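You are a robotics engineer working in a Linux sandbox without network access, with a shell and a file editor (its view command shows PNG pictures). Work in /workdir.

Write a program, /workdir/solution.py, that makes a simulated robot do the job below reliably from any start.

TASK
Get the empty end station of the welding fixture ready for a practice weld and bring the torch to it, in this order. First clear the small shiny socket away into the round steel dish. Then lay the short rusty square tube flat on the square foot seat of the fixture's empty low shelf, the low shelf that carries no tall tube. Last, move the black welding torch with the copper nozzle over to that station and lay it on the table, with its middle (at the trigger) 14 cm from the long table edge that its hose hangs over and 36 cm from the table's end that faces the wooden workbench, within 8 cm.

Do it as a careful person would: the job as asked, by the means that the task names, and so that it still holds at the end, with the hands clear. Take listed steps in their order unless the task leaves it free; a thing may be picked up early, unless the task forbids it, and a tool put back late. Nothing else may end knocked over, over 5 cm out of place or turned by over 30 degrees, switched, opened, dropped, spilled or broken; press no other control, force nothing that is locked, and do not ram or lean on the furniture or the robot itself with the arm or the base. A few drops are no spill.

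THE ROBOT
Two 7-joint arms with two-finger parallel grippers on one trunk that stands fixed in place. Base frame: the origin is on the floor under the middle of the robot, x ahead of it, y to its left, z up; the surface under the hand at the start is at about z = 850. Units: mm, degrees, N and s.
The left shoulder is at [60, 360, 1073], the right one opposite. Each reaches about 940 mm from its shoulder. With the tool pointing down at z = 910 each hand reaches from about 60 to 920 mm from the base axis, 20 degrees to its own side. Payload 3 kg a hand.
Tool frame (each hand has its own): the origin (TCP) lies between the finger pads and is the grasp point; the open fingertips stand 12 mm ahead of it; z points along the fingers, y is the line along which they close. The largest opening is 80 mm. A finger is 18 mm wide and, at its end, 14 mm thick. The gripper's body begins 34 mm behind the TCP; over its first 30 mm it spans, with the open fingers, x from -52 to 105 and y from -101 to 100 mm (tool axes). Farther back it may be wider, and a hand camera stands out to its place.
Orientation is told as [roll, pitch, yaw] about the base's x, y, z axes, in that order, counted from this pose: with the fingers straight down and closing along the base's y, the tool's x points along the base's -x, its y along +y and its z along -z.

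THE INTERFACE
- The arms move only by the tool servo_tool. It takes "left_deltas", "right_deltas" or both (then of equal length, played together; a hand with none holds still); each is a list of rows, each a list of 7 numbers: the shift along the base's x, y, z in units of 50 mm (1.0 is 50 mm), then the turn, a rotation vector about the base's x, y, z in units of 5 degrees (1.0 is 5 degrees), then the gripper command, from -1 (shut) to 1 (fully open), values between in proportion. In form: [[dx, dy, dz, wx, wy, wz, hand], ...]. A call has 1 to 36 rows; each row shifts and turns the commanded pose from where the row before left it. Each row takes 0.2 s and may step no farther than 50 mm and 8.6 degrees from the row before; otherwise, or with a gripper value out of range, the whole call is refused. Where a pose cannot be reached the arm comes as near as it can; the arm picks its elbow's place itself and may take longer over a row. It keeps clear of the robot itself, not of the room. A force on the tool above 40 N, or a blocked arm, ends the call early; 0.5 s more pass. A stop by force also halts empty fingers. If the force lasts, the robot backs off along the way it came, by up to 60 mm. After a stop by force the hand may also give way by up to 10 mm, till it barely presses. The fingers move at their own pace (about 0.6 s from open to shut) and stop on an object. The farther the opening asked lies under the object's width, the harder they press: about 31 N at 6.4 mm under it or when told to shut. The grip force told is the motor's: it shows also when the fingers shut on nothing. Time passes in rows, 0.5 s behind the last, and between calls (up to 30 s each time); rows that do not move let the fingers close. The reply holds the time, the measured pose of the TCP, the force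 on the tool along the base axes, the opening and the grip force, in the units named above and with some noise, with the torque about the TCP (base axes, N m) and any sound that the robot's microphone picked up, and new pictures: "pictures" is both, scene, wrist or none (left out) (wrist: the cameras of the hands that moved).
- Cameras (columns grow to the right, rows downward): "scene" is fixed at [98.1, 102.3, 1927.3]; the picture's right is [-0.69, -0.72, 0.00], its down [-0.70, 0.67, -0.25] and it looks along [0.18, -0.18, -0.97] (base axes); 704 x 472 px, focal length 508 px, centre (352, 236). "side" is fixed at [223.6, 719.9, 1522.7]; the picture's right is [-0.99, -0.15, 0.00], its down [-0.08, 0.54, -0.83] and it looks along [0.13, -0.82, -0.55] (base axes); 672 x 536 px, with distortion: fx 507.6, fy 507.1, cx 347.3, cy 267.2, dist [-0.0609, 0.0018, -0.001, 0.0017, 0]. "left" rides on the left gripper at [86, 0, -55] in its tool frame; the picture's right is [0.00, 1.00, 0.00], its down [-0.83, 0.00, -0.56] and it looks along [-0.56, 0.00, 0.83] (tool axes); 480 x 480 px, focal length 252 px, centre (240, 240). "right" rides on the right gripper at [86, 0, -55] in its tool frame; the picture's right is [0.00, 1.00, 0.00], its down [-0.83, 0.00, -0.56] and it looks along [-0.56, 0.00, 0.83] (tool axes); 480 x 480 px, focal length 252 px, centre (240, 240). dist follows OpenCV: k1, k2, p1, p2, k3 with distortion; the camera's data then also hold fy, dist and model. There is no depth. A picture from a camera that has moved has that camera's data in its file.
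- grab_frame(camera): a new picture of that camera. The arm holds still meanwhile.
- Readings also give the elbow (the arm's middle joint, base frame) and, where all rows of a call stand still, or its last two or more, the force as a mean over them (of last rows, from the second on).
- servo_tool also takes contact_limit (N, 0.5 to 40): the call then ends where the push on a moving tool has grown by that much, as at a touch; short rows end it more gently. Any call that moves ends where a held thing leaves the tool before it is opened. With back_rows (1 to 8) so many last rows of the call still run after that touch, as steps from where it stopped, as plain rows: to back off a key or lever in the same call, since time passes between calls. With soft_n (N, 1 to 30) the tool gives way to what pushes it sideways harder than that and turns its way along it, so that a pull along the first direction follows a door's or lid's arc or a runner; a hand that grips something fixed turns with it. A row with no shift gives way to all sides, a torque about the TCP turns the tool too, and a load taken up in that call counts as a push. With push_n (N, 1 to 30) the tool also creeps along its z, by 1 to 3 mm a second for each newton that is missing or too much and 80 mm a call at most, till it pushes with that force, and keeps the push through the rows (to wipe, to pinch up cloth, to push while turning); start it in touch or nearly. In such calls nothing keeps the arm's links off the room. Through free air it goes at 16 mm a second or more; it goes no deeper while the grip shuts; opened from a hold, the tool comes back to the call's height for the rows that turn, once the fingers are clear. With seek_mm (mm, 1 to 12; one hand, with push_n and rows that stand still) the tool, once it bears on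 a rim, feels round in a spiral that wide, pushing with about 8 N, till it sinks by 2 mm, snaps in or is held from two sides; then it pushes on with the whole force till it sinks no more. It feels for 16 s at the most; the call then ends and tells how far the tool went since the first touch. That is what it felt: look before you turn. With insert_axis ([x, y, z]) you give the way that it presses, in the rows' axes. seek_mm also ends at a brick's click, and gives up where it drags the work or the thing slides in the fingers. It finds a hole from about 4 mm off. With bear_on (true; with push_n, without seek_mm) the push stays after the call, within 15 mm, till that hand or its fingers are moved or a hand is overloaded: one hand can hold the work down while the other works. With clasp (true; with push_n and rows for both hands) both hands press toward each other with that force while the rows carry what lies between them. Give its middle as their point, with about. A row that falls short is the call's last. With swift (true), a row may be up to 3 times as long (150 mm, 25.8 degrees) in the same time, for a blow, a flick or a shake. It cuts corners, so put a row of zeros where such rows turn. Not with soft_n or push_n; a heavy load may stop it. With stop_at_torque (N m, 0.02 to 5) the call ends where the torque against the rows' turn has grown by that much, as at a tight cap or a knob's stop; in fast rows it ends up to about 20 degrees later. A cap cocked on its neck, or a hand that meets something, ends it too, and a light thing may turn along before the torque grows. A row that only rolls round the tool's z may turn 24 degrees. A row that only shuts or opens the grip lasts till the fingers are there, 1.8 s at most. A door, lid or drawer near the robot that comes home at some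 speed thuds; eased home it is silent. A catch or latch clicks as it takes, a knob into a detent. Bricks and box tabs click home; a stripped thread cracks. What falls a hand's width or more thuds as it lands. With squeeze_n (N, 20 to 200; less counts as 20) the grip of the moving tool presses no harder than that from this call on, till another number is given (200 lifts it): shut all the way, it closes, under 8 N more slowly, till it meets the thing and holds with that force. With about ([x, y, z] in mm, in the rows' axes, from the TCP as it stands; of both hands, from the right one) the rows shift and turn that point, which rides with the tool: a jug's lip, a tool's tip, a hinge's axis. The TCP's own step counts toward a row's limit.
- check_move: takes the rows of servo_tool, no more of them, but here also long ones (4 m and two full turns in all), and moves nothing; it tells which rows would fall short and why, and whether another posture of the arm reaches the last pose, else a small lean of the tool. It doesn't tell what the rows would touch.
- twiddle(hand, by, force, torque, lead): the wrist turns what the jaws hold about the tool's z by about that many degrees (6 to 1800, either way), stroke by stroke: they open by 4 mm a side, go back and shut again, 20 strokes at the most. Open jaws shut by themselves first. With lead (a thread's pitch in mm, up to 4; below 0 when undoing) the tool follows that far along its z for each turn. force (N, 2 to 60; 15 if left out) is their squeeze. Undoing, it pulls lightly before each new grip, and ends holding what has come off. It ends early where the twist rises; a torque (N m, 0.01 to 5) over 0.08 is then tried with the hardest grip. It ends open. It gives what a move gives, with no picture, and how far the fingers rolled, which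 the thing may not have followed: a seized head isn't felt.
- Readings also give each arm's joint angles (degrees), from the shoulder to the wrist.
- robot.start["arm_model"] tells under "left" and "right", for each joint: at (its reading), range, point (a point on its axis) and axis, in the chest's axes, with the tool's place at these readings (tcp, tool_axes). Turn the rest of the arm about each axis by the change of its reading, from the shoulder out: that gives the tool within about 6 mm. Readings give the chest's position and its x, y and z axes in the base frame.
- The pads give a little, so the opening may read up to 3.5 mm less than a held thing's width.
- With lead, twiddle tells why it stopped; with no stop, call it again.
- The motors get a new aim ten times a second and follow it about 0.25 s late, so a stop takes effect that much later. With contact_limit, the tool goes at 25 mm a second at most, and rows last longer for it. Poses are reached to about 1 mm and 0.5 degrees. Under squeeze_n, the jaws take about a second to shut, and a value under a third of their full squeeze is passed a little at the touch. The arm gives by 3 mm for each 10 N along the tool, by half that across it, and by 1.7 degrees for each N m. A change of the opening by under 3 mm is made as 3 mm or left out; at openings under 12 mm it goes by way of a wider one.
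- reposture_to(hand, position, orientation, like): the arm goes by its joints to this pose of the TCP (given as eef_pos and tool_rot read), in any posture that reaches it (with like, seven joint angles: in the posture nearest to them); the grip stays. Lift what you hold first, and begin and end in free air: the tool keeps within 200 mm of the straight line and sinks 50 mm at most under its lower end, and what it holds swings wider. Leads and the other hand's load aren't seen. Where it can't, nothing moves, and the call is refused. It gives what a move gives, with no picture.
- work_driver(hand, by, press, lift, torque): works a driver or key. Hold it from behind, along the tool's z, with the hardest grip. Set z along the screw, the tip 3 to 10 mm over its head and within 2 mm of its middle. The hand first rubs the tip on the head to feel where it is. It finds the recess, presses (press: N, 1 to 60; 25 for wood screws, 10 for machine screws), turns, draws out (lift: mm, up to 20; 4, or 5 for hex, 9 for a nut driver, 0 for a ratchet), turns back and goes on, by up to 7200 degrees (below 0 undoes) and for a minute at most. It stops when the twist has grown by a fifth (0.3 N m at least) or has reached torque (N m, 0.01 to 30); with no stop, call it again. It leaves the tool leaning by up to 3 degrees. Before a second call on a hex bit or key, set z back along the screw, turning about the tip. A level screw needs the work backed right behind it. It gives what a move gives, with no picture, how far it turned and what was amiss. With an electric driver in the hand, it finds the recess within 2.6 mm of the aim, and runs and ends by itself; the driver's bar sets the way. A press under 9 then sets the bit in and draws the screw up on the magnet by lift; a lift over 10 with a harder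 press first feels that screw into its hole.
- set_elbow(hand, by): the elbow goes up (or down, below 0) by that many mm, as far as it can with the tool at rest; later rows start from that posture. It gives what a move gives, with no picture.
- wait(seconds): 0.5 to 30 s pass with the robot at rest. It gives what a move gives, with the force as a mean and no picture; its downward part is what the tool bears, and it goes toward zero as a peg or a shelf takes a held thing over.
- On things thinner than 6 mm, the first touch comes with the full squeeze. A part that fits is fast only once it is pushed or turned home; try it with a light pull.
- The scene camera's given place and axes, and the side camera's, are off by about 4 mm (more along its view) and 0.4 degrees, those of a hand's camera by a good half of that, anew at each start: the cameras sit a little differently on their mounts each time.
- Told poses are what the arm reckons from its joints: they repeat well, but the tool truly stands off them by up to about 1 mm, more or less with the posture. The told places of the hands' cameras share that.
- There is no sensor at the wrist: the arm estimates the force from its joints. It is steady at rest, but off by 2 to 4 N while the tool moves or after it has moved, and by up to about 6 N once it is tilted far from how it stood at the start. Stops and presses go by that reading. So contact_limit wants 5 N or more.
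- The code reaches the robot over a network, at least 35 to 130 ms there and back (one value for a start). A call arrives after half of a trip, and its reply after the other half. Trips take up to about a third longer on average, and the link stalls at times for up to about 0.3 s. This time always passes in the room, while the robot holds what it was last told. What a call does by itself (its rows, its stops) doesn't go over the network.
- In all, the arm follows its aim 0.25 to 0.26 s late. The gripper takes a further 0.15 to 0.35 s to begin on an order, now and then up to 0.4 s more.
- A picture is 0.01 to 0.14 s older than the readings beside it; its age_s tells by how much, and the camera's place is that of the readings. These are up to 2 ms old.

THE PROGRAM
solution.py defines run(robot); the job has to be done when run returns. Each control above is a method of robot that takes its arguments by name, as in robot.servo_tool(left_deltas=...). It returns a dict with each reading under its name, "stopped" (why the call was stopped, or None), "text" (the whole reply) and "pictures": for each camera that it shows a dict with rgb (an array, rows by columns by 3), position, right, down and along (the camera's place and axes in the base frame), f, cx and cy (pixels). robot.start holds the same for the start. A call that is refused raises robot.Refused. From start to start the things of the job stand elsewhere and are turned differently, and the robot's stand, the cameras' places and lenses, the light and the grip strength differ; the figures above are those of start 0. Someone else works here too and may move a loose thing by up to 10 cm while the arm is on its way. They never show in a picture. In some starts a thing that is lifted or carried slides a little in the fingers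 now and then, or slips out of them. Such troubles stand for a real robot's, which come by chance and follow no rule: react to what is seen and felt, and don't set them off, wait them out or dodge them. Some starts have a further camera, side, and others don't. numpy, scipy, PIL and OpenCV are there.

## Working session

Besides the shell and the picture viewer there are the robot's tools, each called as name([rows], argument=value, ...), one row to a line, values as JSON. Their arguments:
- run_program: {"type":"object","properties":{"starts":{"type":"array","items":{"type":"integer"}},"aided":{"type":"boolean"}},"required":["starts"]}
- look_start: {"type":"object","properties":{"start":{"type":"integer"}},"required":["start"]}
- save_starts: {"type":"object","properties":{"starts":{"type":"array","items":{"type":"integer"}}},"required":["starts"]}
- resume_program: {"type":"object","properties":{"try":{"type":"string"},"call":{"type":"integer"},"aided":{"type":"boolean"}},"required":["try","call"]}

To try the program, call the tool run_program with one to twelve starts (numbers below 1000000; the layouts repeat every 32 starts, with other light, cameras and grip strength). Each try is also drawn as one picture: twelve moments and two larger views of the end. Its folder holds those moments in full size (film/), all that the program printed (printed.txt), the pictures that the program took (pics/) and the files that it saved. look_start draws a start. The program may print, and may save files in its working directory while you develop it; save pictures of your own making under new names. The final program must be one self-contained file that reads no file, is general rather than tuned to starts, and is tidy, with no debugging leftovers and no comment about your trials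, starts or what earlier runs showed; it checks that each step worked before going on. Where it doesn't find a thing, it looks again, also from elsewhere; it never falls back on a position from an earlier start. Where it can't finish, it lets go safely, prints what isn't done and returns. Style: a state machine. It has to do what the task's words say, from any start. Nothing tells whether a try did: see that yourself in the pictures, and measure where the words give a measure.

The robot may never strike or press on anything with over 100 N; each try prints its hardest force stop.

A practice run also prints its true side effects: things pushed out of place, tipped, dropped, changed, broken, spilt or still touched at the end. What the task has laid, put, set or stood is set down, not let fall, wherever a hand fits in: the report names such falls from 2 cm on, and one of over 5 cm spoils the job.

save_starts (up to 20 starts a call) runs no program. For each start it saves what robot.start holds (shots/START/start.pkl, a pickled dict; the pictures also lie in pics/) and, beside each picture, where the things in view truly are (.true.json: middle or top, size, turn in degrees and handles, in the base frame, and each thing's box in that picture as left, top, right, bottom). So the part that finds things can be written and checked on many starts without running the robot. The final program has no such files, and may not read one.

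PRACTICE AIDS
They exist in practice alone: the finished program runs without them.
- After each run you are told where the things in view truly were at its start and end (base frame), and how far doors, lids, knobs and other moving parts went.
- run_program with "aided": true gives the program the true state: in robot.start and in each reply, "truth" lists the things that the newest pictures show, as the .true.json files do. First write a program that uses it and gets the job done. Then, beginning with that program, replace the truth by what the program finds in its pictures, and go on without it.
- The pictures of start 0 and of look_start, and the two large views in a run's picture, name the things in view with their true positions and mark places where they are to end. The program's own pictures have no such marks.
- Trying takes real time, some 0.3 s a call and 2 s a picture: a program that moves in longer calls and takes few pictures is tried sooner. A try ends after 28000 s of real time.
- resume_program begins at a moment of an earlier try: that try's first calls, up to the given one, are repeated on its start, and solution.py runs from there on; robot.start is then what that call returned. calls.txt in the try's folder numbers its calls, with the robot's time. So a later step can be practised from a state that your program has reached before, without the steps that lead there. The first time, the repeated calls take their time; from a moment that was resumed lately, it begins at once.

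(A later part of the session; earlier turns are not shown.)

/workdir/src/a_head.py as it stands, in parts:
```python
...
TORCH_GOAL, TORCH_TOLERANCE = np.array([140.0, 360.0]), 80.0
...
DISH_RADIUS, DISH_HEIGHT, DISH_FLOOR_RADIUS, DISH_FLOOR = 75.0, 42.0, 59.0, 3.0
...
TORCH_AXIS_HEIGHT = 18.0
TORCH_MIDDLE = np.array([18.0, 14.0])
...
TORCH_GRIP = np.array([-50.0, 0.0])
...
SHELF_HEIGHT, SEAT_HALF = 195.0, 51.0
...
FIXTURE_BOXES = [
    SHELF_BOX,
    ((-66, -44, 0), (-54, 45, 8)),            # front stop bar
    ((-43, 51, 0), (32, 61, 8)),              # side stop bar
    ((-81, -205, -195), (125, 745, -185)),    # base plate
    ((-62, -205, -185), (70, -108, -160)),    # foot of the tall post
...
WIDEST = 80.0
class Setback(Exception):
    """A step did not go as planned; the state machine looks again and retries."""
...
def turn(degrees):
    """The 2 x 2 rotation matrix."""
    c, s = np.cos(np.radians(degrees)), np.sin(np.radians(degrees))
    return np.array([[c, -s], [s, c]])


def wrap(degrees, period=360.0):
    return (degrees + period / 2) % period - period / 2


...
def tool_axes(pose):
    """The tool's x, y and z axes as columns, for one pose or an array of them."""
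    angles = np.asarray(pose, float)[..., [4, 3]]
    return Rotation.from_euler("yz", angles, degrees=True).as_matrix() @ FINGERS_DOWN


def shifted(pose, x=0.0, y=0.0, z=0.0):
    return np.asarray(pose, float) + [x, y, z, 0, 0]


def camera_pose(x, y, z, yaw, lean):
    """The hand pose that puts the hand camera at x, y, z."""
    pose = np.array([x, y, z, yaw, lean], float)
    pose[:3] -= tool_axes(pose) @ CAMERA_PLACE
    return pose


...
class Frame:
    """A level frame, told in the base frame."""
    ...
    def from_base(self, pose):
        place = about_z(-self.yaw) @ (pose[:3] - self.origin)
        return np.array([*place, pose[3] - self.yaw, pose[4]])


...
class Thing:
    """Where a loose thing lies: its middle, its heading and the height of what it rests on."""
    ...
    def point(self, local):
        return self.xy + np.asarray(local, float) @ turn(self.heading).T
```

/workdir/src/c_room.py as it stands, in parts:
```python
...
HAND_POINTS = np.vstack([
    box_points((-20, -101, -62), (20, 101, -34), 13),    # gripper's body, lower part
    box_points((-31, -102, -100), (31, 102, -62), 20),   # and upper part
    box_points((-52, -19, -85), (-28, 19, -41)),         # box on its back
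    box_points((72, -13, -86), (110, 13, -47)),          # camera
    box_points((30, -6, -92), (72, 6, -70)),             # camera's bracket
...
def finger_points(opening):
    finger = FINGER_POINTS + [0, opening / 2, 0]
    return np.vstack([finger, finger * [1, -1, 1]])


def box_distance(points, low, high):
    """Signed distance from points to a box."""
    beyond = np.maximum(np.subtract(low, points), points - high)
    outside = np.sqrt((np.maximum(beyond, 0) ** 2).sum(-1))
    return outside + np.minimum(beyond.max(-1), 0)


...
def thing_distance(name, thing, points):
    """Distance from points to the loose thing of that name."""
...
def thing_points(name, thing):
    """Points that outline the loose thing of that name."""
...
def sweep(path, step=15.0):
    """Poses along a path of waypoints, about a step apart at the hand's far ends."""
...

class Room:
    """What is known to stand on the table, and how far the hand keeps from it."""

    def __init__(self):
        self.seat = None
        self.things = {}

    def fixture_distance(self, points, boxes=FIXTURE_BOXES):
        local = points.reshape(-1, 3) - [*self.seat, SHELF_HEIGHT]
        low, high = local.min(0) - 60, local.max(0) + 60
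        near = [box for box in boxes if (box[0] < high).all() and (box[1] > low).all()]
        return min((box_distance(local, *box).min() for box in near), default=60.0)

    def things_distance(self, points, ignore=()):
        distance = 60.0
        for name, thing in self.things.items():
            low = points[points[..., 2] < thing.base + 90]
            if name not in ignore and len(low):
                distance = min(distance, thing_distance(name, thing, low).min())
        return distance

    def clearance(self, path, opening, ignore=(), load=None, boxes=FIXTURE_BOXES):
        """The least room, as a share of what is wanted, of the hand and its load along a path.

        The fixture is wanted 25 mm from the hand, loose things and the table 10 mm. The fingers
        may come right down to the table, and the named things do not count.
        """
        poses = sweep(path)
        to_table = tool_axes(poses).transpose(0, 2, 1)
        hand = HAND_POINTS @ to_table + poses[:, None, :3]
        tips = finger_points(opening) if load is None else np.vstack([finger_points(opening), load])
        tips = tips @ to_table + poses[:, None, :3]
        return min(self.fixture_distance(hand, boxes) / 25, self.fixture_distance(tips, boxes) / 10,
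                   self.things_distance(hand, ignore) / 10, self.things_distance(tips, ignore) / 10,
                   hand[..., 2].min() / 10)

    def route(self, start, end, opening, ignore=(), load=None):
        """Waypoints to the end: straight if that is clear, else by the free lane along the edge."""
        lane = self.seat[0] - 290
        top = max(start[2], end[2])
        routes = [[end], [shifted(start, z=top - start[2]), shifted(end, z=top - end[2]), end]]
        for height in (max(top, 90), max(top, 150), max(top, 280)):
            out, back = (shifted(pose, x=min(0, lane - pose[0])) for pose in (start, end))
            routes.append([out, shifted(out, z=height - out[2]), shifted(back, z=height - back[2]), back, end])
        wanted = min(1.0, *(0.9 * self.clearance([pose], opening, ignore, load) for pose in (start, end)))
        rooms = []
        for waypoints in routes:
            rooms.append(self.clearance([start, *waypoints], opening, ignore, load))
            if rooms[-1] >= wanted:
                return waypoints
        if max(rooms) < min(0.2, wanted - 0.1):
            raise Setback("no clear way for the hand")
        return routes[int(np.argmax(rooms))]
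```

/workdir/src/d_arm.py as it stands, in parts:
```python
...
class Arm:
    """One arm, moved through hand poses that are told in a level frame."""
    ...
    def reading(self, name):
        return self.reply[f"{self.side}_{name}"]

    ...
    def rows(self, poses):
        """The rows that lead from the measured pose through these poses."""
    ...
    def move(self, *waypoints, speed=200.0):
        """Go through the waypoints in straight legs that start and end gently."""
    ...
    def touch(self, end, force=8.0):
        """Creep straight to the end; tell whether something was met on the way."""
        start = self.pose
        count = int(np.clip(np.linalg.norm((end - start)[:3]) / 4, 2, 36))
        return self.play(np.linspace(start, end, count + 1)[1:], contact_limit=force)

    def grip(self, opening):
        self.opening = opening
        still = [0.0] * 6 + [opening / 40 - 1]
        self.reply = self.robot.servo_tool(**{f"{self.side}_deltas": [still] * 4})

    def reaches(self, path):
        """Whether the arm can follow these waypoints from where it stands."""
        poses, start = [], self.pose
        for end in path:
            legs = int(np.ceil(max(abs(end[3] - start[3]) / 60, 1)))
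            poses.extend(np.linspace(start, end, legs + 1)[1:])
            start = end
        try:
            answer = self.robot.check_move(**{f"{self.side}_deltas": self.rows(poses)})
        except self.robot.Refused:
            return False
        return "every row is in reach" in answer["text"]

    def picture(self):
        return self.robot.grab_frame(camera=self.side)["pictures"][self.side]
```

View /workdir/v/a.png

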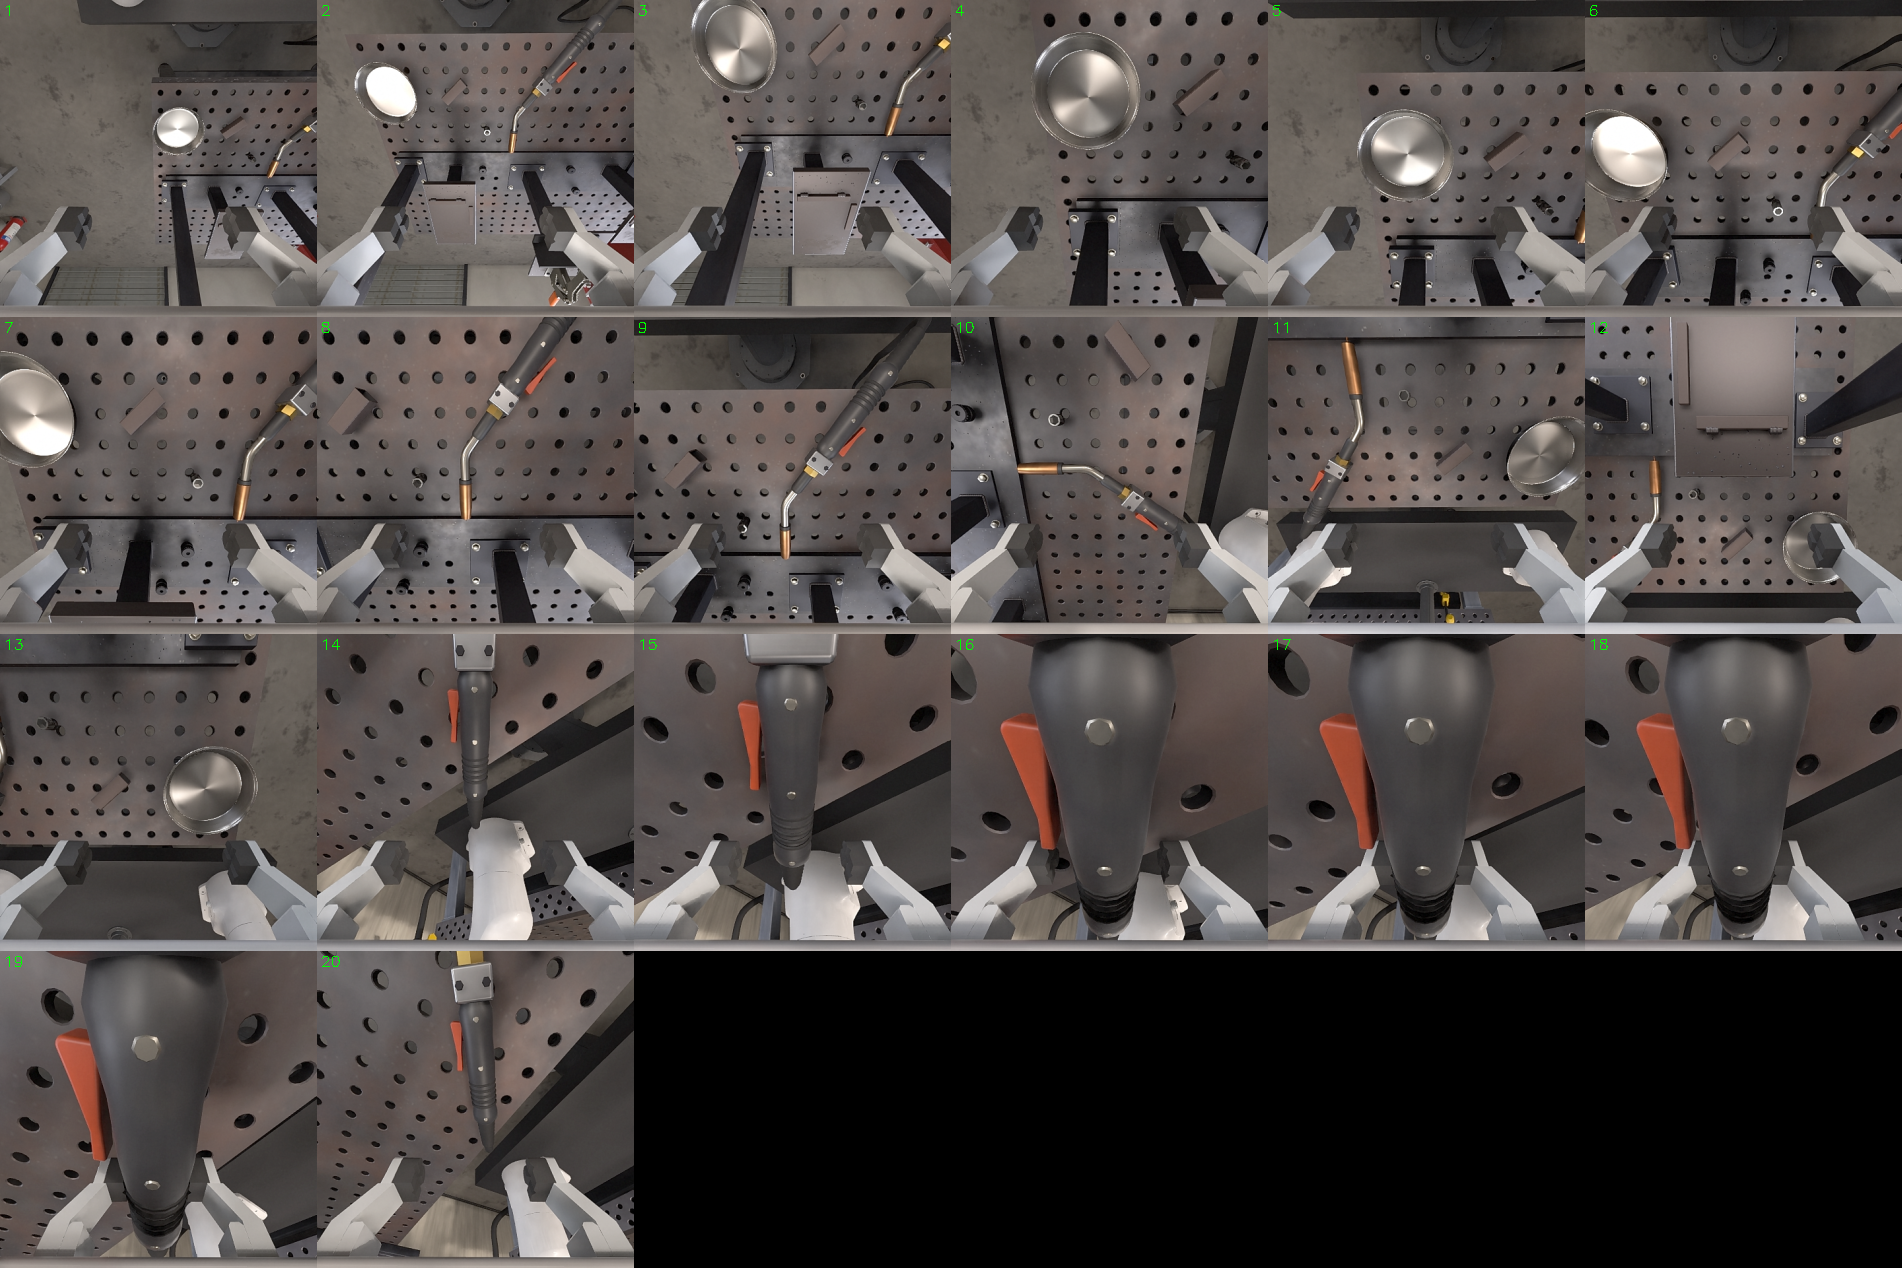

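```bash
cd /workdir; cat > src/t2.py <<'E'

def run(robot):
    log=open('log.txt','w')
    def P(*a): print(*a,file=log,flush=True)
    left,arm=Arm(robot,'left'),Arm(robot,'right')
    for a,y in ((left,520),(arm,-280)):
        p=a.pose; a.move(np.array([300,p[1],p[2],0,0]),np.array([300,y,430,0,0]))
    home=np.array([420,-200,200,0,0.])
    arm.move(home)
    for x,y in ((265,-360),(300,-360),(335,-323),(275,-212),(350,-258)):
        for yaw,lean in ((0,0),(90,0),(180,0),(0,12),(0,25),(180,-12),(180,12),(180,25),(90,25),(-90,25)):
            end=np.array([x,y,20,yaw,lean]); h=home.copy(); h[3]=yaw; h[4]=lean
            mid=(home+h)/2
            t=robot.check_move(right_deltas=arm.rows([mid,h,shifted(end,z=60),end]))['text']
            P(x,y,yaw,lean,t[:330])
    for end in ([335,-323,80,0,0],[300,-360,80,0,0],[275,-340,80,0,0],[275,-340,80,0,20],[300,-212,100,180,25]):
        try: arm.move(np.array(end,float))
        except Setback as e: P(e)
        P(end,np.round(arm.pose),arm.reading('joint angles'),arm.reading('elbow'),arm.reply['time_s'])
        arm.move(home)
        P('  home',arm.reading('joint angles'),arm.reading('elbow'))
E
cat src/a_head.py src/c_room.py src/d_arm.py src/t2.py > solution.py
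```

```text
(no output)
```

run_program(starts=[4])

```text
start 4: the program ran to its end; ended at 55 s after 67 calls; force stops 0; side effects: none; picture: runs/005_start4/film.png
truly, at the start (base frame, mm): socket middle [586.0, -159.0, 864.0], turned 99.0 degrees; steel parts dish middle [431.0, -256.0, 871.0], turned 73.0 degrees; rusty tube end middle [571.0, -60.0, 863.0], turned 121.0 degrees; left foot seat top [746.0, -118.0, 1045.0], turned 90.0 degrees; welding torch middle [463.0, 154.0, 868.0], turned 90.0 degrees; welding table rear corner top [485.0, -140.0, 850.0], turned 90.0 degrees; left clamp lever middle [771.0, -297.0, 1381.0], turned to -0.0 degrees (shut 0.0, open 58.0); middle clamp bar middle [786.0, 162.0, 1182.0], turned to 0.0 degrees (shut -1.0, open 82.0); mitred upright middle [746.0, 419.0, 1299.0], turned -90.0 degrees; welding fixture middle [763.0, 152.0, 1156.0], turned 90.0 degrees; foot plate middle [741.0, 426.0, 1048.0], turned 90.0 degrees; torch trigger middle [430.0, 171.0, 867.0], slid to -0.0 (shut 0.0, open 5.0); middle clamp lever middle [922.0, 162.0, 1168.0], turned to -0.0 degrees (shut 0.0, open 58.0); gas nozzle middle [621.0, 64.0, 872.0], turned 90.0 degrees
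truly, at the end (base frame, mm): socket middle [586.0, -159.0, 864.0], turned 99.0 degrees; steel parts dish middle [431.0, -256.0, 871.0], turned 73.0 degrees; rusty tube end middle [571.0, -60.0, 863.0], turned 121.0 degrees; left foot seat top [746.0, -118.0, 1045.0], turned 90.0 degrees; welding torch middle [463.0, 154.0, 868.0], turned 90.0 degrees; welding table rear corner top [485.0, -140.0, 850.0], turned 90.0 degrees; gas nozzle middle [621.0, 64.0, 872.0], turned 90.0 degrees; knurled table bolt middle [725.0, -25.0, 862.0], turned 90.0 degrees; torch trigger middle [430.0, 171.0, 867.0], slid to -0.0 (shut 0.0, open 5.0)
truly, parts that move: left clamp lever turns from 0 (shut) to 58 (open) degrees: -0 at the start, -0 to -0 on the way, -0 at the end; middle clamp bar turns from -1 (shut) to 82 (open) degrees: 0 at the start, 0 to 0 on the way, 0 at the end; torch trigger slides from 0 (shut) to 5 (open) mm: -0 at the start, -0 to -0 on the way, -0 at the end; middle clamp lever turns from 0 (shut) to 58 (open) degrees: -0 at the start, -0 to -0 on the way, -0 at the end
```

```bash
cd /workdir; cat runs/*_start4/log.txt | sed 's/every row is in reach/OK/' | awk '{ if (length($0)>60 && c++>5 && $0 !~ /^\[|home/) print substr($0,1,90); else print }'
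```

```text
265 -360 0 0 right hand would fall short: row 3, 4 (row 3: joint 2, 4 at its end (1 is at the shoulder); short by 49.0 mm and 0.0 degrees; another posture of the arm reaches the last pose)
265 -360 90 0 right hand would fall short: row 3, 4 (row 3: the arm would meet the robot's body; short by 58.0 mm and 0.0 degrees; another posture of the arm reaches the last pose)
265 -360 180 0 right hand would fall short: row 3, 4 (row 3: the arm would meet the robot's body; short by 59.0 mm and 0.0 degrees; another posture of the arm reaches the last pose)
265 -360 0 12 right hand would fall short: row 4 (row 4: joint 2, 4 at its end (1 is at the shoulder); short by 21.0 mm and 0.0 degrees; no clear posture reaches the last pose from here; it does with the tool turned by [-10.0, 11.0, 2.0] degrees about the base axes)
265 -360 0 25 OK
265 -360 180 -12 right hand would fall short: row 4 (row 4: the arm would meet the robot's body; short by 61.0 mm and 0.0 degrees; no clear posture reaches the last pose from here; it does with the tool turned by [15.0, 0.0, -3.0] degrees about the base axes)
265 -360 180 12 right hand would fall short: row 3, 4 (row 3: the arm would meet the robot's body; short by 111.0 mm and 0.0 degrees; another posture of the arm reaches the last pose)
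265 -360 180 25 right hand would fall short: row 3, 4 (row 3: the arm would meet the robot
265 -360 90 25 right hand would fall short: row 3, 4 (row 3: the arm would meet the robot'
265 -360 -90 25 right hand would fall short: row 3, 4 (row 3: joint 2, 4 at its end (1 is 
300 -360 0 0 right hand would fall short: row 3, 4 (row 3: joint 2, 4 at its end (1 is at 
300 -360 90 0 right hand would fall short: row 3, 4 (row 3: joint 2, 4 at its end (1 is at
300 -360 180 0 right hand would fall short: row 3, 4 (row 3: the arm would meet the robot'
300 -360 0 12 OK
300 -360 0 25 OK
300 -360 180 -12 OK
300 -360 180 12 right hand would fall short: row 3, 4 (row 3: the arm would meet the robot
300 -360 180 25 right hand would fall short: row 3, 4 (row 3: the arm would meet the robot
300 -360 90 25 right hand would fall short: row 4 (row 4: joint 2, 4 at its end (1 is at t
300 -360 -90 25 OK
335 -323 0 0 OK
335 -323 90 0 OK
335 -323 180 0 OK
335 -323 0 12 OK
335 -323 0 25 OK
335 -323 180 -12 OK
335 -323 180 12 right hand would fall short: row 3, 4 (row 3: the arm would meet the robot
335 -323 180 25 right hand would fall short: row 3, 4 (row 3: the arm would meet the robot
335 -323 90 25 OK
335 -323 -90 25 OK
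275 -212 0 0 OK
275 -212 90 0 OK
275 -212 180 0 OK
275 -212 0 12 OK
275 -212 0 25 OK
275 -212 180 -12 OK
275 -212 180 12 right hand would fall short: row 3, 4 (row 3: the arm would meet the robot
275 -212 180 25 right hand would fall short: row 3, 4 (row 3: the arm would meet the robot
275 -212 90 25 OK
275 -212 -90 25 right hand would fall short: row 3, 4 (row 3: joint 4 at its end (1 is at 
350 -258 0 0 OK
350 -258 90 0 OK
350 -258 180 0 OK
350 -258 0 12 OK
350 -258 0 25 OK
350 -258 180 -12 OK
350 -258 180 12 OK
350 -258 180 25 right hand would fall short: row 3, 4 (row 3: the arm would meet the robot
350 -258 90 25 OK
350 -258 -90 25 OK
[335, -323, 80, 0, 0] [ 335. -323.   79.    0.    0.] [-25.8, -45.1, 44.6, 173.9, 40.8, 49.6, -20.2] [-79.0, -227.8, 1338.0] 17.9
  home [-30.3, -40.0, 49.9, 146.1, 32.5, 66.1, -2.5] [-47.9, -224.0, 1349.0]
[300, -360, 80, 0, 0] [ 305. -357.   84.    0.    0.] [-56.1, -98.6, 73.0, 173.9, 73.8, 100.4, -50.4] [-51.1, -54.0, 1049.1] 23.4
  home [-59.6, -78.1, 63.2, 141.7, 61.4, 96.8, -25.8] [-29.1, -63.0, 1173.9]
the arm fell short of its aim
[275, -340, 80, 0, 0] [ 298. -318.  100.    0.   -0.] [-45.5, -96.2, 67.7, 173.9, 68.6, 98.3, -39.7] [-108.2, -80.0, 1070.0] 28.3
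  home [-57.7, -74.8, 63.2, 142.1, 59.7, 93.6, -24.4] [-35.0, -71.0, 1192.0]
[275, -340, 80, 0, 20] [ 275. -340.   81.    0.   20.] [-54.5, -73.1, 68.2, 167.8, 52.0, 92.8, -41.8] [-47.9, -77.0, 1193.8] 33.4
  home [-57.8, -75.2, 63.2, 142.0, 59.4, 93.7, -24.4] [-34.9, -70.0, 1190.1]
the arm fell short of its aim
[300, -212, 100, 180, 25] [ 313. -210.  111.  161.   22.] [-13.8, -98.8, 79.3, 173.9, 76.2, 77.9, -168.9] [-226.0, -206.0, 1040.2] 45.4
  home [-62.0, -83.0, 62.7, 141.4, 63.9, 100.8, -27.5] [-19.9, -53.1, 1149.0]
```

```bash
cd /workdir; python3 - <<'E'
s=open('src/c_room.py').read()
i=s.index('class Room:')
s=s[:i]+'''class Room:
    """What is known to stand on the table, and how far the hand keeps from it."""

    def __init__(self, shoulder, seat):
        self.shoulder, self.seat = shoulder, seat
        self.things = {}

    def fixture_distance(self, points):
        local = points.reshape(-1, 3) - [*self.seat, SHELF_HEIGHT]
        distance = 50.0
        for low, high in FIXTURE_BOXES:
            near = local[local[:, 0] > low[0] - distance]
            near = near[(near[:, 2] < high[2] + distance) & (near[:, 2] > low[2] - distance)]
            if len(near):
                distance = min(distance, box_distance(near, low, high).min())
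        return distance

    def things_distance(self, points, ignore=()):
        distance = 50.0
        for name, thing in self.things.items():
            low = points[np.abs(points[..., 2] - thing.base) < 70]
            if name not in ignore and len(low):
                distance = min(distance, thing_distance(name, thing, low).min())
        return distance

    def elbow_room(self, poses):
        """How much farther the arm could fold, as the distance of its wrist from its shoulder."""
        along = tool_axes(poses)[:, :, 2]
        offset = poses[:, :3] - 207 * along - self.shoulder
        axial = (offset * along).sum(-1)
        radial = np.sqrt((offset ** 2).sum(-1) - axial ** 2)
        return np.hypot(axial, radial - 88).min() - 175

    def clearance(self, path, opening, ignore=(), load=None):
        """The least room of the hand and its load along a path, as a share of the room wanted.

        The load is a set of points in the tool frame. The named things do not count, and the
        fingers and the load may come right down on the table and the seat.
        """
        poses = sweep(path)
        to_table = tool_axes(poses).transpose(0, 2, 1)
        hand = HAND_POINTS @ to_table + poses[:, None, :3]
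        tips = finger_points(opening) if load is None else np.vstack([finger_points(opening), load])
        tips = tips @ to_table + poses[:, None, :3]
        on_seat = (np.abs(tips[..., :2] - self.seat).max(-1) < SEAT_HALF) & (tips[..., 2] > SHELF_HEIGHT - 8)
        return min(self.fixture_distance(hand) / 25, self.fixture_distance(tips[~on_seat]) / 12,
                   self.things_distance(hand, ignore) / 10, self.things_distance(tips, ignore) / 10,
                   hand[..., 2].min() / 10, self.elbow_room(poses) / 55)

    def route(self, start, end, opening, load=None):
        """Waypoints to the end: straight if that is clear, else up and back from the fixture."""
        routes = [[end]]
        top = max(start[2], end[2])
        for lane, height, rise in itertools.product((600, -230, -290, -340), (0, 90, 150, 250), (True, False)):
            height = max(top, height)
            legs = []
            for pose in (start, end):
                back, up = min(0, self.seat[0] + lane - pose[0]), height - pose[2]
                legs.append([shifted(pose, z=up) if rise else shifted(pose, x=back), shifted(pose, x=back, z=up)])
            routes.append([*legs[0], *legs[1][::-1], end])
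        wanted = min(1.0, *(self.clearance([pose], opening, load=load) - 0.05 for pose in (start, end)))
        rooms = {}
        for waypoints in routes:
            key = np.array(waypoints).tobytes()
            if key not in rooms:
                rooms[key] = self.clearance([start, *waypoints], opening, load=load), waypoints
                if rooms[key][0] >= wanted:
                    return waypoints
        room, waypoints = max(rooms.values(), key=lambda entry: entry[0])
        if room < min(0.25, wanted - 0.1):
            raise Setback("there is no clear way for the hand")
        return waypoints

'''
open('src/c_room.py','w').write(s)
E
cat > src/e_job.py <<'E'

# ---------------------------------------------------------------- the job

HOVER = 42.0
YAW_RANGE = (-100.0, 255.0)
SEAT_LEAN = 27.0
TRIES = 6
GRIP_WIDTHS = {"socket": (13, 32), "tube": (20, 29), "torch": (26, 40)}


def yaws_like(yaw, period):
    """The wrist's yaws that equal this one but for whole periods."""
    return np.arange(YAW_RANGE[0] + (yaw - YAW_RANGE[0]) % period, YAW_RANGE[1], period)


@dataclass
class Grasp:
    pose: np.ndarray
    opening: float
    penalty: float = 0.0


class Job:
    """The state machine: each state is a method that returns the next state."""

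    def __init__(self, robot):
        self.robot = robot
        self.arm, self.other_arm = Arm(robot, "right"), Arm(robot, "left")
        self.eyes = Eyes()
        self.room = None
        self.held = None      # the name of the thing in the hand
        self.picked = None    # that thing as it lay, and the grasp that took it
        self.tries = {}
        self.open_steps = ["socket", "tube", "torch"]

    def run(self):
        state = self.make_way
        while state:
            self.tries[state] = self.tries.get(state, 0) + 1
            limit = 4 * TRIES if state in (self.survey, self.recover) else TRIES
            if self.tries[state] > limit:
                print(f"{state.__name__} keeps failing")
                state = self.give_up
            try:
                state = state()
            except (Setback, self.robot.Refused) as trouble:
                print(f"{state.__name__}: {trouble}")
                state = None if state in (self.give_up, self.finish) else self.recover
        steps = {"socket": "the socket is not seen in the dish", "tube": "the tube is not seen on the seat",
                 "torch": "the torch is not seen at the station"}
        print("Not done: " + "; ".join(steps[name] for name in self.open_steps) if self.open_steps else "Done.")

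    # ------------------------------------------------------------ finding the way about

    def make_way(self):
        """Draw both hands back toward the robot and park the left one."""
        for arm, side in ((self.other_arm, 560), (self.arm, -280)):
            back = np.array([300, *arm.pose[1:3], 0, 0])
            arm.move(back, np.array([300, side, 430, 0, 0]))
        return self.locate_table

    def locate_table(self):
        for x, y, z in ((300, -280, 430), (300, -120, 430), (300, -450, 430), (250, -280, 520), (300, 50, 430)):
            self.arm.move(np.array([x, y, z, 0, 0]))
            frame = self.eyes.find_table(self.arm)
            if frame:
                self.arm.frame = frame
                return self.locate_seat
        print("the table's corner is not to be seen")
        return self.give_up

    def locate_seat(self):
        views = []
        for spots in (((20, 330, 480), (110, 180, 420)), ((60, 60, 450), (110, 280, 420)), ((60, 450, 450),)):
            for spot in spots:
                self.arm.move(camera_pose(*spot, 0, 0))
                views.append(self.eyes.look(self.arm))
            seat = find_seat(views)
            if seat is not None:
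                self.room = Room(self.arm.shoulder(), seat)
                return self.calibrate
        print("the empty shelf is not to be seen")
        return self.give_up

    def calibrate(self):
        """Measure the camera's mount and the table's pose on the table's holes, then the seat."""
        spots = ((130, 130, 290, 0, 15), (110, 330, 290, 0, 15), (150, 330, 300, 90, 15), (230, 300, 320, 180, 10))
        views = self.look_from(camera_pose(*spot) for spot in spots) + self.look_from(self.shelf_poses())
        self.arm.frame = self.eyes.calibrate(views, self.arm.frame)
        seat = find_seat([self.eyes.renew(view, self.arm.frame) for view in views], near=self.room.seat)
        if seat is None:
            return self.locate_seat
        self.room = Room(self.arm.shoulder(), seat)
        return self.survey

    def shelf_poses(self):
        x, y = self.room.seat
        return [camera_pose(x - 100, y + side, SHELF_HEIGHT + 175, 180, 28) for side in (50, -30)]

    def travel(self, end, speed=200.0):
        self.arm.move(*self.route(self.arm.pose, end), speed=speed)

    def route(self, start, end):
        if not self.held:
            return self.room.route(start, end, self.arm.opening)
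        return self.room.route(start, end, self.arm.width, self.load())

    def look_from(self, poses):
        views = []
        for pose in poses:
            self.travel(pose)
            views.append(self.eyes.look(self.arm))
        return views

    def survey(self):
        """Find all the loose things, see which steps hold, and take up the first that does not."""
        self.travel(camera_pose(140, 270, 290, wrap(self.arm.pose[3] - 90) + 90, 10))
        self.arm.grip(WIDEST)
        self.arm.raise_elbow()
        rounds = (((140, 270), (140, 430), (50, 430), (50, 270), (50, 110), (140, 110)),
                  ((95, 190), (170, 190), (170, 350), (95, 350), (95, 560), (95, 30)))
        views = []
        for spots in rounds:
            views += self.look_from(camera_pose(x, y, 290, 0, 15) for x, y in spots)
            things = find_things(views)
            if "tube" not in things:
                self.room.things = things
                tube = find_tube(self.look_from(self.shelf_poses()), self.room.seat + [12, 10], 125, SHELF_HEIGHT)
                things.update({"tube": tube} if tube else {})
            self.room.things = things
            if len(things) == 4:
                break
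        self.open_steps = [name for name in ("socket", "tube", "torch") if not self.in_place(name)]
        if not self.open_steps:
            return self.finish
        name = self.open_steps[0]
        if name not in things or "dish" not in things:
            raise Setback(f"the {name if 'dish' in things else 'dish'} is not to be seen")
        return {"socket": self.pick_socket, "tube": self.pick_tube, "torch": self.pick_torch}[name]

    def in_place(self, name):
        thing, dish = self.room.things.get(name), self.room.things.get("dish")
        if thing is None:
            return False
        if name == "socket":
            return dish is not None and np.linalg.norm(thing.xy - dish.xy) < DISH_FLOOR_RADIUS
        if name == "tube":
            corners = thing_points("tube", thing)[:, :2] - self.room.seat
            return thing.base == SHELF_HEIGHT and np.abs(corners).max() < SEAT_HALF
        return np.linalg.norm(thing.point(TORCH_MIDDLE) - TORCH_GOAL) < TORCH_TOLERANCE / 2

    # ------------------------------------------------------------ taking hold

    def best(self, grasps, ignore, load=None):
        """The grasp with the most room that the arm can reach."""
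        ranked = []
        for grasp in grasps:
            if self.room.clearance([grasp.pose], grasp.opening, ignore, load) > 0.15:
                room = self.room.clearance([shifted(grasp.pose, z=HOVER), grasp.pose], grasp.opening, ignore, load)
                wind = abs(grasp.pose[3] - self.arm.pose[3]) / 1500
                if room > 0.15:
                    ranked.append((min(room, 1.2) - grasp.penalty - wind, grasp))
        for _, grasp in sorted(ranked, key=lambda entry: -entry[0])[:12]:
            try:
                way = self.route(self.arm.pose, shifted(grasp.pose, z=HOVER))
            except Setback:
                continue
            if self.arm.reaches([*way, grasp.pose]):
                return grasp
        raise Setback("there is no room for the hand")

    def look_closely(self, name, hover):
        """Look at a thing from both sides of the hover pose; tell how far it is from where it was."""
        across = tool_axes(hover)[:, 1]
        poses = []
        for side in (-1, 1):
            for reach, rise in ((35, 45), (30, 20), (15, 5), (0, 0)):
                pose = shifted(hover, *(side * reach * across[:2]), rise)
                if not reach or self.room.clearance([hover, pose], self.arm.opening) > 0.8:
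                    poses.append(pose)
                    break
        return self.refind(name, self.look_from(poses))

    def refind(self, name, views):
        before = self.room.things[name]
        thing = find_again(name, views, before, self.room.things)
        if thing is None:
            raise Setback(f"the {name} is no longer where it was")
        self.room.things[name] = thing
        outlines = [thing_points(name, each) for each in (before, thing)]
        return np.linalg.norm(outlines[0][:, None] - outlines[1], axis=-1).min(1).max()

    def pick(self, name, grasps):
        """Take a thing by the best of the grasps that `grasps` lists for it, and lift it a little."""
        grasp = self.best(grasps(self.room.things[name]), [name])
        self.arm.grip(grasp.opening + 10)
        if self.look_closely(name, shifted(grasp.pose, z=HOVER)) > 15:
            raise Setback(f"the {name} has been moved")
        grasp = self.best(grasps(self.room.things[name]), [name])
        self.travel(shifted(grasp.pose, z=HOVER))
        self.arm.grip(grasp.opening)
        if self.arm.touch(grasp.pose):
            raise Setback(f"the hand met something on its way down to the {name}")
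        if self.refind(name, [self.eyes.look(self.arm)]) > 7:
            raise Setback(f"the {name} is not between the fingers")
        self.arm.grip(0)
        self.held, self.picked = name, (self.room.things.pop(name), self.arm.pose, grasp.opening)
        self.check_hold()
        self.arm.move(shifted(grasp.pose, z=HOVER), speed=80)
        self.check_hold()

    def holds(self):
        return self.held is not None and GRIP_WIDTHS[self.held][0] < self.arm.width < GRIP_WIDTHS[self.held][1]

    def check_hold(self):
        if not self.holds():
            raise Setback(f"the {self.held} is not in the hand")

    def load(self):
        """The held thing's outline in the tool frame."""
        thing, pose, _ = self.picked
        return (thing_points(self.held, thing) - pose[:3]) @ tool_axes(pose)

    def pick_socket(self):
        def grasps(socket):
            if socket.lying:
                ways = [(yaw, 14, 0, 44) for yaw in yaws_like(socket.heading, 180)]
                ways += [(yaw, 14, 0.2, 52) for yaw in yaws_like(socket.heading + 90, 180)]
            else:
                ways = [(yaw, 19, 0, 44) for yaw in yaws_like(0, 15)]
            return [Grasp(np.array([*socket.xy, socket.base + max(z, 14 + abs(lean) / 6), yaw, lean]),
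                          opening - narrow, penalty + abs(lean) / 80 + narrow / 50)
                    for yaw, z, penalty, opening in ways for lean in (0, 10, -10, 20, -20) for narrow in (0, 12)]

        self.pick("socket", grasps)
        return self.place_socket

    def pick_tube(self):
        """Take the tube with the hand leaning along it, as it must lean under the clamp head."""
        def grasps(tube):
            return [Grasp(np.array([*tube.xy, tube.base + 18.5, yaw, lean]), opening,
                          (lean < 0) * 0.3 + (lean == 0) * 0.7 + (50 - opening) / 50)
                    for yaw in yaws_like(tube.heading, 180) for lean in (SEAT_LEAN, -SEAT_LEAN, 0)
                    for opening in (50, 38)]

        self.pick("tube", grasps)
        return self.place_tube if abs(self.picked[1][4]) > SEAT_LEAN / 2 else self.turn_tube

    def pick_torch(self):
        """Take the torch by its handle, behind the trigger."""
        def grasps(torch):
            return [Grasp(np.array([*torch.point(TORCH_GRIP), TORCH_AXIS_HEIGHT - 1, yaw, 0]), 60,
                          abs(yaw - 110) / 500) for yaw in yaws_like(torch.heading, 180)]

        self.pick("torch", grasps)
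        return self.place_torch

    # ------------------------------------------------------------ setting down

    def carry(self, end, speed=150.0):
        self.travel(end, speed)
        self.check_hold()

    def set_down(self, pose, opening):
        """Lower the held thing until it rests, at about this pose, then let go and withdraw."""
        self.arm.move(shifted(pose, z=16), speed=60)
        self.check_hold()
        met = self.arm.touch(shifted(pose, z=-8), force=6)
        if met and self.arm.pose[2] > pose[2] + 3:
            self.arm.touch(shifted(pose, z=-3), force=10)
        self.check_hold()
        if self.arm.pose[2] > pose[2] + 15:
            raise Setback(f"something lies under the {self.held}")
        self.arm.grip(opening)
        self.held = None
        self.arm.move(shifted(pose, z=HOVER), speed=100)

    def place_socket(self):
        socket, grasp, _ = self.picked

        def places():
            xy = self.room.things["dish"].xy
            outward = (xy - self.room.shoulder[:2]) / np.linalg.norm(xy - self.room.shoulder[:2])
            height = DISH_FLOOR + max(grasp[2] - socket.base, 17)
            return [Grasp(np.array([*(xy + outward * offset), height, yaw, lean]), 44,
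                          abs(lean - grasp[4]) / 60 + offset / 200)
                    for yaw in yaws_like(0, 30) for lean in (0, 10, -10) for offset in (0, 22)
                    if abs(lean - grasp[4]) < 22]

        for _ in range(3):
            place = self.best(places(), [], self.load())
            self.carry(shifted(place.pose, z=HOVER + 25))
            if self.refind_dish() < 8:
                self.set_down(place.pose, max(self.arm.width + 16, 40))
                return self.survey
        raise Setback("the dish does not stay put")

    def refind_dish(self):
        before = self.room.things["dish"]
        views = [self.eyes.look(self.arm)]
        dish = find_dish(views, before.xy, 130)
        if dish is None:
            views = self.look_from(camera_pose(90, y, 250, 0, 10) for y in (before.xy[1], before.xy[1] + 120))
            dish = find_dish(views, before.xy, 300)
        if dish is None:
            raise Setback("the dish is not to be seen")
        self.room.things["dish"] = dish
        return np.linalg.norm(dish.xy - before.xy)

    def turn_tube(self):
        """Lay the tube on a free spot, where a leaning hand can take it."""
        tube, grasp, _ = self.picked
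        places = [Grasp(np.array([x, y, grasp[2] - tube.base, yaw, 0]), 50,
                        -min(self.room.clearance([[x, y, 18.5, lean_yaw, SEAT_LEAN]], 50) for lean_yaw in (0,)))
                  for x in (60, 100, 140) for y in range(120, 420, 40) for yaw in (0, 180)]
        place = self.best(places, [], self.load())
        self.carry(shifted(place.pose, z=HOVER))
        self.set_down(place.pose, 50)
        return self.survey

    def place_tube(self):
        tube, grasp, _ = self.picked
        pose = np.array([*self.room.seat, SHELF_HEIGHT + grasp[2] - tube.base, 180 if grasp[4] > 0 else 0, grasp[4]])
        self.carry(shifted(pose, z=30))
        self.eyes.look(self.arm)
        self.set_down(pose, 50)
        return self.survey

    def place_torch(self):
        torch, grasp, opening = self.picked
        places = []
        for change, dx, dy in itertools.product(range(-24, 13, 4), (0, -10, -20, -30, 15), (0, -15, 15, 30)):
            goal = Thing(np.zeros(2), torch.heading + change)
            goal.xy = TORCH_GOAL + [dx, dy] - goal.point(TORCH_MIDDLE)
            penalty = np.hypot(dx, dy) / 60 + abs(change) / 80
            outline = thing_points("torch", goal)
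            if min(self.room.fixture_distance(outline), self.room.things_distance(outline)) > 18:
                places.append(Grasp(np.array([*goal.point(TORCH_GRIP), grasp[2], grasp[3] + change, 0]), opening, penalty))
        place = self.best(places, [], self.load())
        self.carry(shifted(place.pose, z=HOVER), speed=80)
        self.set_down(place.pose, opening)
        return self.survey

    # ------------------------------------------------------------ trouble and ending

    def withdraw(self):
        """Rise from where the hand is, as far as there is room."""
        pose = self.arm.pose
        for rise in (HOVER, HOVER / 2):
            if self.room.fixture_distance(HAND_POINTS @ tool_axes(pose).T + shifted(pose, z=rise)[:3]) > 10:
                return self.arm.move(shifted(pose, z=rise), speed=80)

    def recover(self):
        """Go on with what is still in the hand, or else draw back and look again."""
        if self.room is None:
            return self.make_way
        if self.holds():
            self.withdraw()
            return {"socket": self.place_socket, "tube": self.place_tube, "torch": self.place_torch}[self.held]
        if self.held:
            self.held = None
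            self.arm.grip(min(max(self.arm.width + 15, self.picked[2]), WIDEST))
        self.withdraw()
        return self.survey

    def give_up(self):
        """Put back what is in the hand, where it was taken from."""
        if self.holds():
            _, pose, opening = self.picked
            self.carry(shifted(pose, z=HOVER))
            self.set_down(pose, opening)
        return self.finish if self.room else None

    def finish(self):
        self.travel(camera_pose(60, 270, 330, 0, 10))


def run(robot):
    Job(robot).run()
E
python3 - <<'E'
s=open('/workdir/src/d_arm.py').read()
s=s.replace('''    def picture(self):''','''    def shoulder(self):
        place = np.add(self.robot.start["arm_model"][self.side]["point"][1], self.reply["chest position"])
        return self.frame.from_base(np.array([*place, 0, 0]))[:3]

    def raise_elbow(self):
        self.reply = self.robot.set_elbow(hand=self.side, by=200)

    def picture(self):''')
open('/workdir/src/d_arm.py','w').write(s)
E
cat > src/z_spy.py <<'E'

# ======================= dev only: logging
import pickle, time as _time, builtins as _b, traceback as _tb
TRUTH={}; LOG=open('log.txt','w'); SHOTS=[]; TAG=['']
def P(*a): _b.print(*a,file=LOG,flush=True)
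def print(*a): P('>>>',*a); _b.print(*a)
def _short(k): return {'socket':'so','steel parts dish':'di','rusty tube end':'tu','welding torch':'to'}.get(k)
class Spy:
    def __init__(s,r):
        s.r=r; s.start=r.start; s.Refused=r.Refused; s.n=0; s.note(r.start)
    def note(s,rep):
        for t in rep.get('truth',[]):
            o=TRUTH.get(t['name'])
            if _short(t['name']) and (o is None or np.abs(np.subtract(o['centre'],t['centre'])).max()>1.5 or abs(wrap(o['yaw']-t['yaw']))>2): P('      truth',_short(t['name']),t['centre'],t['yaw'],t['tilt'])
            TRUTH[t['name']]=t
    def __getattr__(s,k):
        def f(**kw):
            rep=getattr(s.r,k)(**kw); s.note(rep); s.n+=1
            if k in('servo_tool','set_elbow'):
                h='left' if 'left_deltas' in kw else 'right'
                P('  ',s.n,rep['time_s'],h[0],rep[h+'_eef_pos'],rep[h+'_tool_rot'],'w',rep[h+'_gripper_width'],'F',rep[h+'_ft_force'],'q',[round(v) for v in rep[h+'_joint angles']],rep['stopped'] or '',[l for l in rep['text'].split('\n') if 'sound' in l or 'hear' in l or 'thud' in l] or '')
            if k=='check_move' and 'every row' not in rep['text']: P('   check',rep['text'])
            if k=='grab_frame':
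                p=rep['pictures'][kw['camera']]; P('   pic',len(SHOTS))
                SHOTS.append(dict(pic={a:b for a,b in p.items() if a!='rgb'},tag=TAG[0],truth={n:dict(t) for n,t in TRUTH.items()},seen=[t['name'] for t in rep.get('truth',[])],reply={a:b for a,b in rep.items() if a not in('pictures','truth')},n=s.n,last=s.last))
                SHOTS[-1]['pic']['png']=cv2.imencode('.png',p['rgb'])[1]
            if 'right_eef_pos' in rep: s.last={a:b for a,b in rep.items() if a.startswith('right')}
            return rep
        return f
for _n in 'make_way locate_table locate_seat calibrate survey pick_socket pick_tube pick_torch place_socket place_tube place_torch turn_tube recover give_up finish'.split():
    def _w(f):
        def g(self):
            TAG[0]=f.__name__; t=_time.process_time(); P('STATE',f.__name__)
            try: return f(self)
            finally: P('   cpu',round(_time.process_time()-t,1),{k:(np.round(v.xy,1).tolist(),round(float(v.heading),1),round(float(v.base)),round(float(v.score),2),v.lying) for k,v in self.room.things.items()} if self.room else '')
        g.__name__=f.__name__; return g
    if hasattr(Job,_n): setattr(Job,_n,_w(getattr(Job,_n)))
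def run(robot):
    job=Job(Spy(robot))
    try: job.run()
    except Exception: P(_tb.format_exc()); raise
    finally:
        P('frame',job.arm.frame,'seat',job.room.seat if job.room else None)
        pickle.dump(SHOTS,open('shots.pkl','wb'))
E
cat > src/b_truth.py <<'E'
def _c(): return np.array(TRUTH['left foot seat']['top'])-[396,232,195]
class Eyes:
    def find_table(s,arm): arm.picture(); return Frame(_c())
    def look(s,arm): return arm.picture()
    def calibrate(s,views,frame): return frame
    def renew(s,v,f): return v
def find_seat(views,near=None): return np.array([396.,232])
def _thing(name):
    t=TRUTH[{'socket':'socket','dish':'steel parts dish','tube':'rusty tube end','torch':'welding torch'}[name]]
    p=np.array(t['centre'])-_c()
    if name=='torch':
        h=t['yaw']-125.6; return Thing(p[:2]-turn(h)@[36.8,28.2],h)
    base=SHELF_HEIGHT if p[2]>150 else 0.
    return Thing(p[:2],t['yaw'] if name!='socket' or t['tilt']>45 else 0,base,1,name=='socket' and t['tilt']>45)
def find_things(views):
    T={n:_thing(n) for n in ('dish','torch','tube','socket')}
    if T['tube'].base>0: del T['tube']
    return T
def find_tube(views,*a): return _thing('tube')
def find_dish(views,*a): return _thing('dish')
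def find_again(name,*a): return _thing(name)
E
cat src/a_head.py src/b_truth.py src/c_room.py src/d_arm.py src/e_job.py src/z_spy.py > solution.py
```

```text
(no output)
```

run_program(starts=[0,4], aided=true)

```text
start 0: the program ran to its end; ended at 262 s after 166 calls; force stops 0; side effects: none; picture: runs/006_start0/film.png
truly, at the start (base frame, mm): socket middle [294.0, -136.0, 864.0], turned 19.0 degrees; steel parts dish middle [350.0, -258.0, 871.0], turned 24.0 degrees; rusty tube end middle [363.0, -46.0, 863.0], turned 51.0 degrees; left foot seat top [646.0, -118.0, 1045.0], turned 90.0 degrees; welding torch middle [350.0, 130.0, 868.0], turned 77.0 degrees; welding table rear corner top [385.0, -140.0, 850.0], turned 90.0 degrees; middle clamp bar middle [686.0, 162.0, 1182.0], turned to 0.0 degrees (shut -1.0, open 82.0); welding fixture middle [663.0, 152.0, 1156.0], turned 90.0 degrees; left clamp bar middle [687.0, -162.0, 1381.0], turned to 0.0 degrees (shut -1.0, open 82.0); middle clamp lever middle [822.0, 162.0, 1168.0], turned to -0.0 degrees (shut 0.0, open 58.0); mitred upright middle [646.0, 419.0, 1299.0], turned -90.0 degrees; gas nozzle middle [484.0, 8.0, 872.0], turned 77.0 degrees; torch trigger middle [321.0, 154.0, 867.0], slid to -0.0 (shut 0.0, open 5.0); foot plate middle [641.0, 426.0, 1048.0], turned 90.0 degrees; knurled table bolt middle [625.0, -25.0, 862.0], turned 90.0 degrees; knurled table bolt middle [625.0, 275.0, 862.0], turned 90.0 degrees
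truly, at the end (base frame, mm): socket middle [347.0, -259.0, 878.0], turned 16.0 degrees; steel parts dish middle [350.0, -258.0, 871.0], turned 24.0 degrees; rusty tube end middle [646.0, -117.0, 1058.0], turned 0.0 degrees; left foot seat top [646.0, -118.0, 1045.0], turned 90.0 degrees; welding torch middle [406.0, 16.0, 868.0], turned 73.0 degrees; welding table rear corner top [385.0, -140.0, 850.0], turned 90.0 degrees; torch trigger middle [379.0, 41.0, 868.0], slid to -0.0 (shut 0.0, open 5.0); gas nozzle middle [531.0, -116.0, 868.0], turned 73.0 degrees; knurled table bolt middle [625.0, -25.0, 862.0], turned 90.0 degrees; welding fixture middle [663.0, 152.0, 1156.0], turned 90.0 degrees; mitred upright middle [646.0, 419.0, 1298.0], turned -90.0 degrees; middle clamp bar middle [686.0, 162.0, 1182.0], turned to -0.0 degrees (shut -1.0, open 82.0); left clamp bar middle [687.0, -162.0, 1381.0], turned to -0.0 degrees (shut -1.0, open 82.0); knurled table bolt middle [725.0, -75.0, 862.0], turned 90.0 degrees; foot plate middle [641.0, 426.0, 1048.0], turned 90.0 degrees
truly, parts that move: middle clamp bar turns from -1 (shut) to 82 (open) degrees: 0 at the start, 0 to 0 on the way, -0 at the end; left clamp bar turns from -1 (shut) to 82 (open) degrees: 0 at the start, 0 to 0 on the way, -0 at the end; middle clamp lever turns from 0 (shut) to 58 (open) degrees: -0 at the start, -0 to -0 on the way, -0 at the end; torch trigger slides from 0 (shut) to 5 (open) mm: -0 at the start, -0 to -0 on the way, -0 at the end
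Done.

start 4: the program ran to its end; ended at 181 s after 144 calls; force stops 0; side effects: none; picture: runs/006_start4/film.png
truly, at the start (base frame, mm): socket middle [586.0, -159.0, 864.0], turned 99.0 degrees; steel parts dish middle [431.0, -256.0, 871.0], turned 73.0 degrees; rusty tube end middle [571.0, -60.0, 863.0], turned 121.0 degrees; left foot seat top [746.0, -118.0, 1045.0], turned 90.0 degrees; welding torch middle [463.0, 154.0, 868.0], turned 90.0 degrees; welding table rear corner top [485.0, -140.0, 850.0], turned 90.0 degrees; left clamp lever middle [771.0, -297.0, 1381.0], turned to -0.0 degrees (shut 0.0, open 58.0); middle clamp bar middle [786.0, 162.0, 1182.0], turned to 0.0 degrees (shut -1.0, open 82.0); mitred upright middle [746.0, 419.0, 1299.0], turned -90.0 degrees; welding fixture middle [763.0, 152.0, 1156.0], turned 90.0 degrees; foot plate middle [741.0, 426.0, 1048.0], turned 90.0 degrees; torch trigger middle [430.0, 171.0, 867.0], slid to -0.0 (shut 0.0, open 5.0); middle clamp lever middle [922.0, 162.0, 1168.0], turned to -0.0 degrees (shut 0.0, open 58.0); gas nozzle middle [621.0, 64.0, 872.0], turned 90.0 degrees
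truly, at the end (base frame, mm): socket middle [647.0, -82.0, 864.0], turned 90.0 degrees; steel parts dish middle [431.0, -256.0, 871.0], turned 73.0 degrees; rusty tube end middle [571.0, -60.0, 863.0], turned 121.0 degrees; left foot seat top [746.0, -118.0, 1045.0], turned 90.0 degrees; welding torch middle [463.0, 154.0, 868.0], turned 90.0 degrees; welding table rear corner top [485.0, -140.0, 850.0], turned 90.0 degrees; gas nozzle middle [621.0, 64.0, 872.0], turned 90.0 degrees; knurled table bolt middle [725.0, -25.0, 862.0], turned 90.0 degrees; welding fixture middle [763.0, 152.0, 1156.0], turned 90.0 degrees; torch trigger middle [430.0, 171.0, 867.0], slid to -0.0 (shut 0.0, open 5.0); middle clamp bar middle [786.0, 162.0, 1182.0], turned to 0.0 degrees (shut -1.0, open 82.0); knurled table bolt middle [825.0, -75.0, 862.0], turned 90.0 degrees; left clamp lever middle [771.0, -297.0, 1381.0], turned to -0.0 degrees (shut 0.0, open 58.0)
truly, parts that move: left clamp lever turns from 0 (shut) to 58 (open) degrees: -0 at the start, -0 to -0 on the way, -0 at the end; middle clamp bar turns from -1 (shut) to 82 (open) degrees: 0 at the start, 0 to 0 on the way, 0 at the end; torch trigger slides from 0 (shut) to 5 (open) mm: -0 at the start, -0 to -0 on the way, -0 at the end; middle clamp lever turns from 0 (shut) to 58 (open) degrees: -0 at the start, -0 to -0 on the way, -0 at the end
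pick_socket: the socket has been moved
pick_socket: there is no room for the hand
pick_socket: there is no room for the hand
pick_socket: there is no room for the hand
pick_socket: there is no room for the hand
pick_socket: there is no room for the hand
pick_socket keeps failing
Not done: the socket is not seen in the dish; the tube is not seen on the seat; the torch is not seen at the station
```

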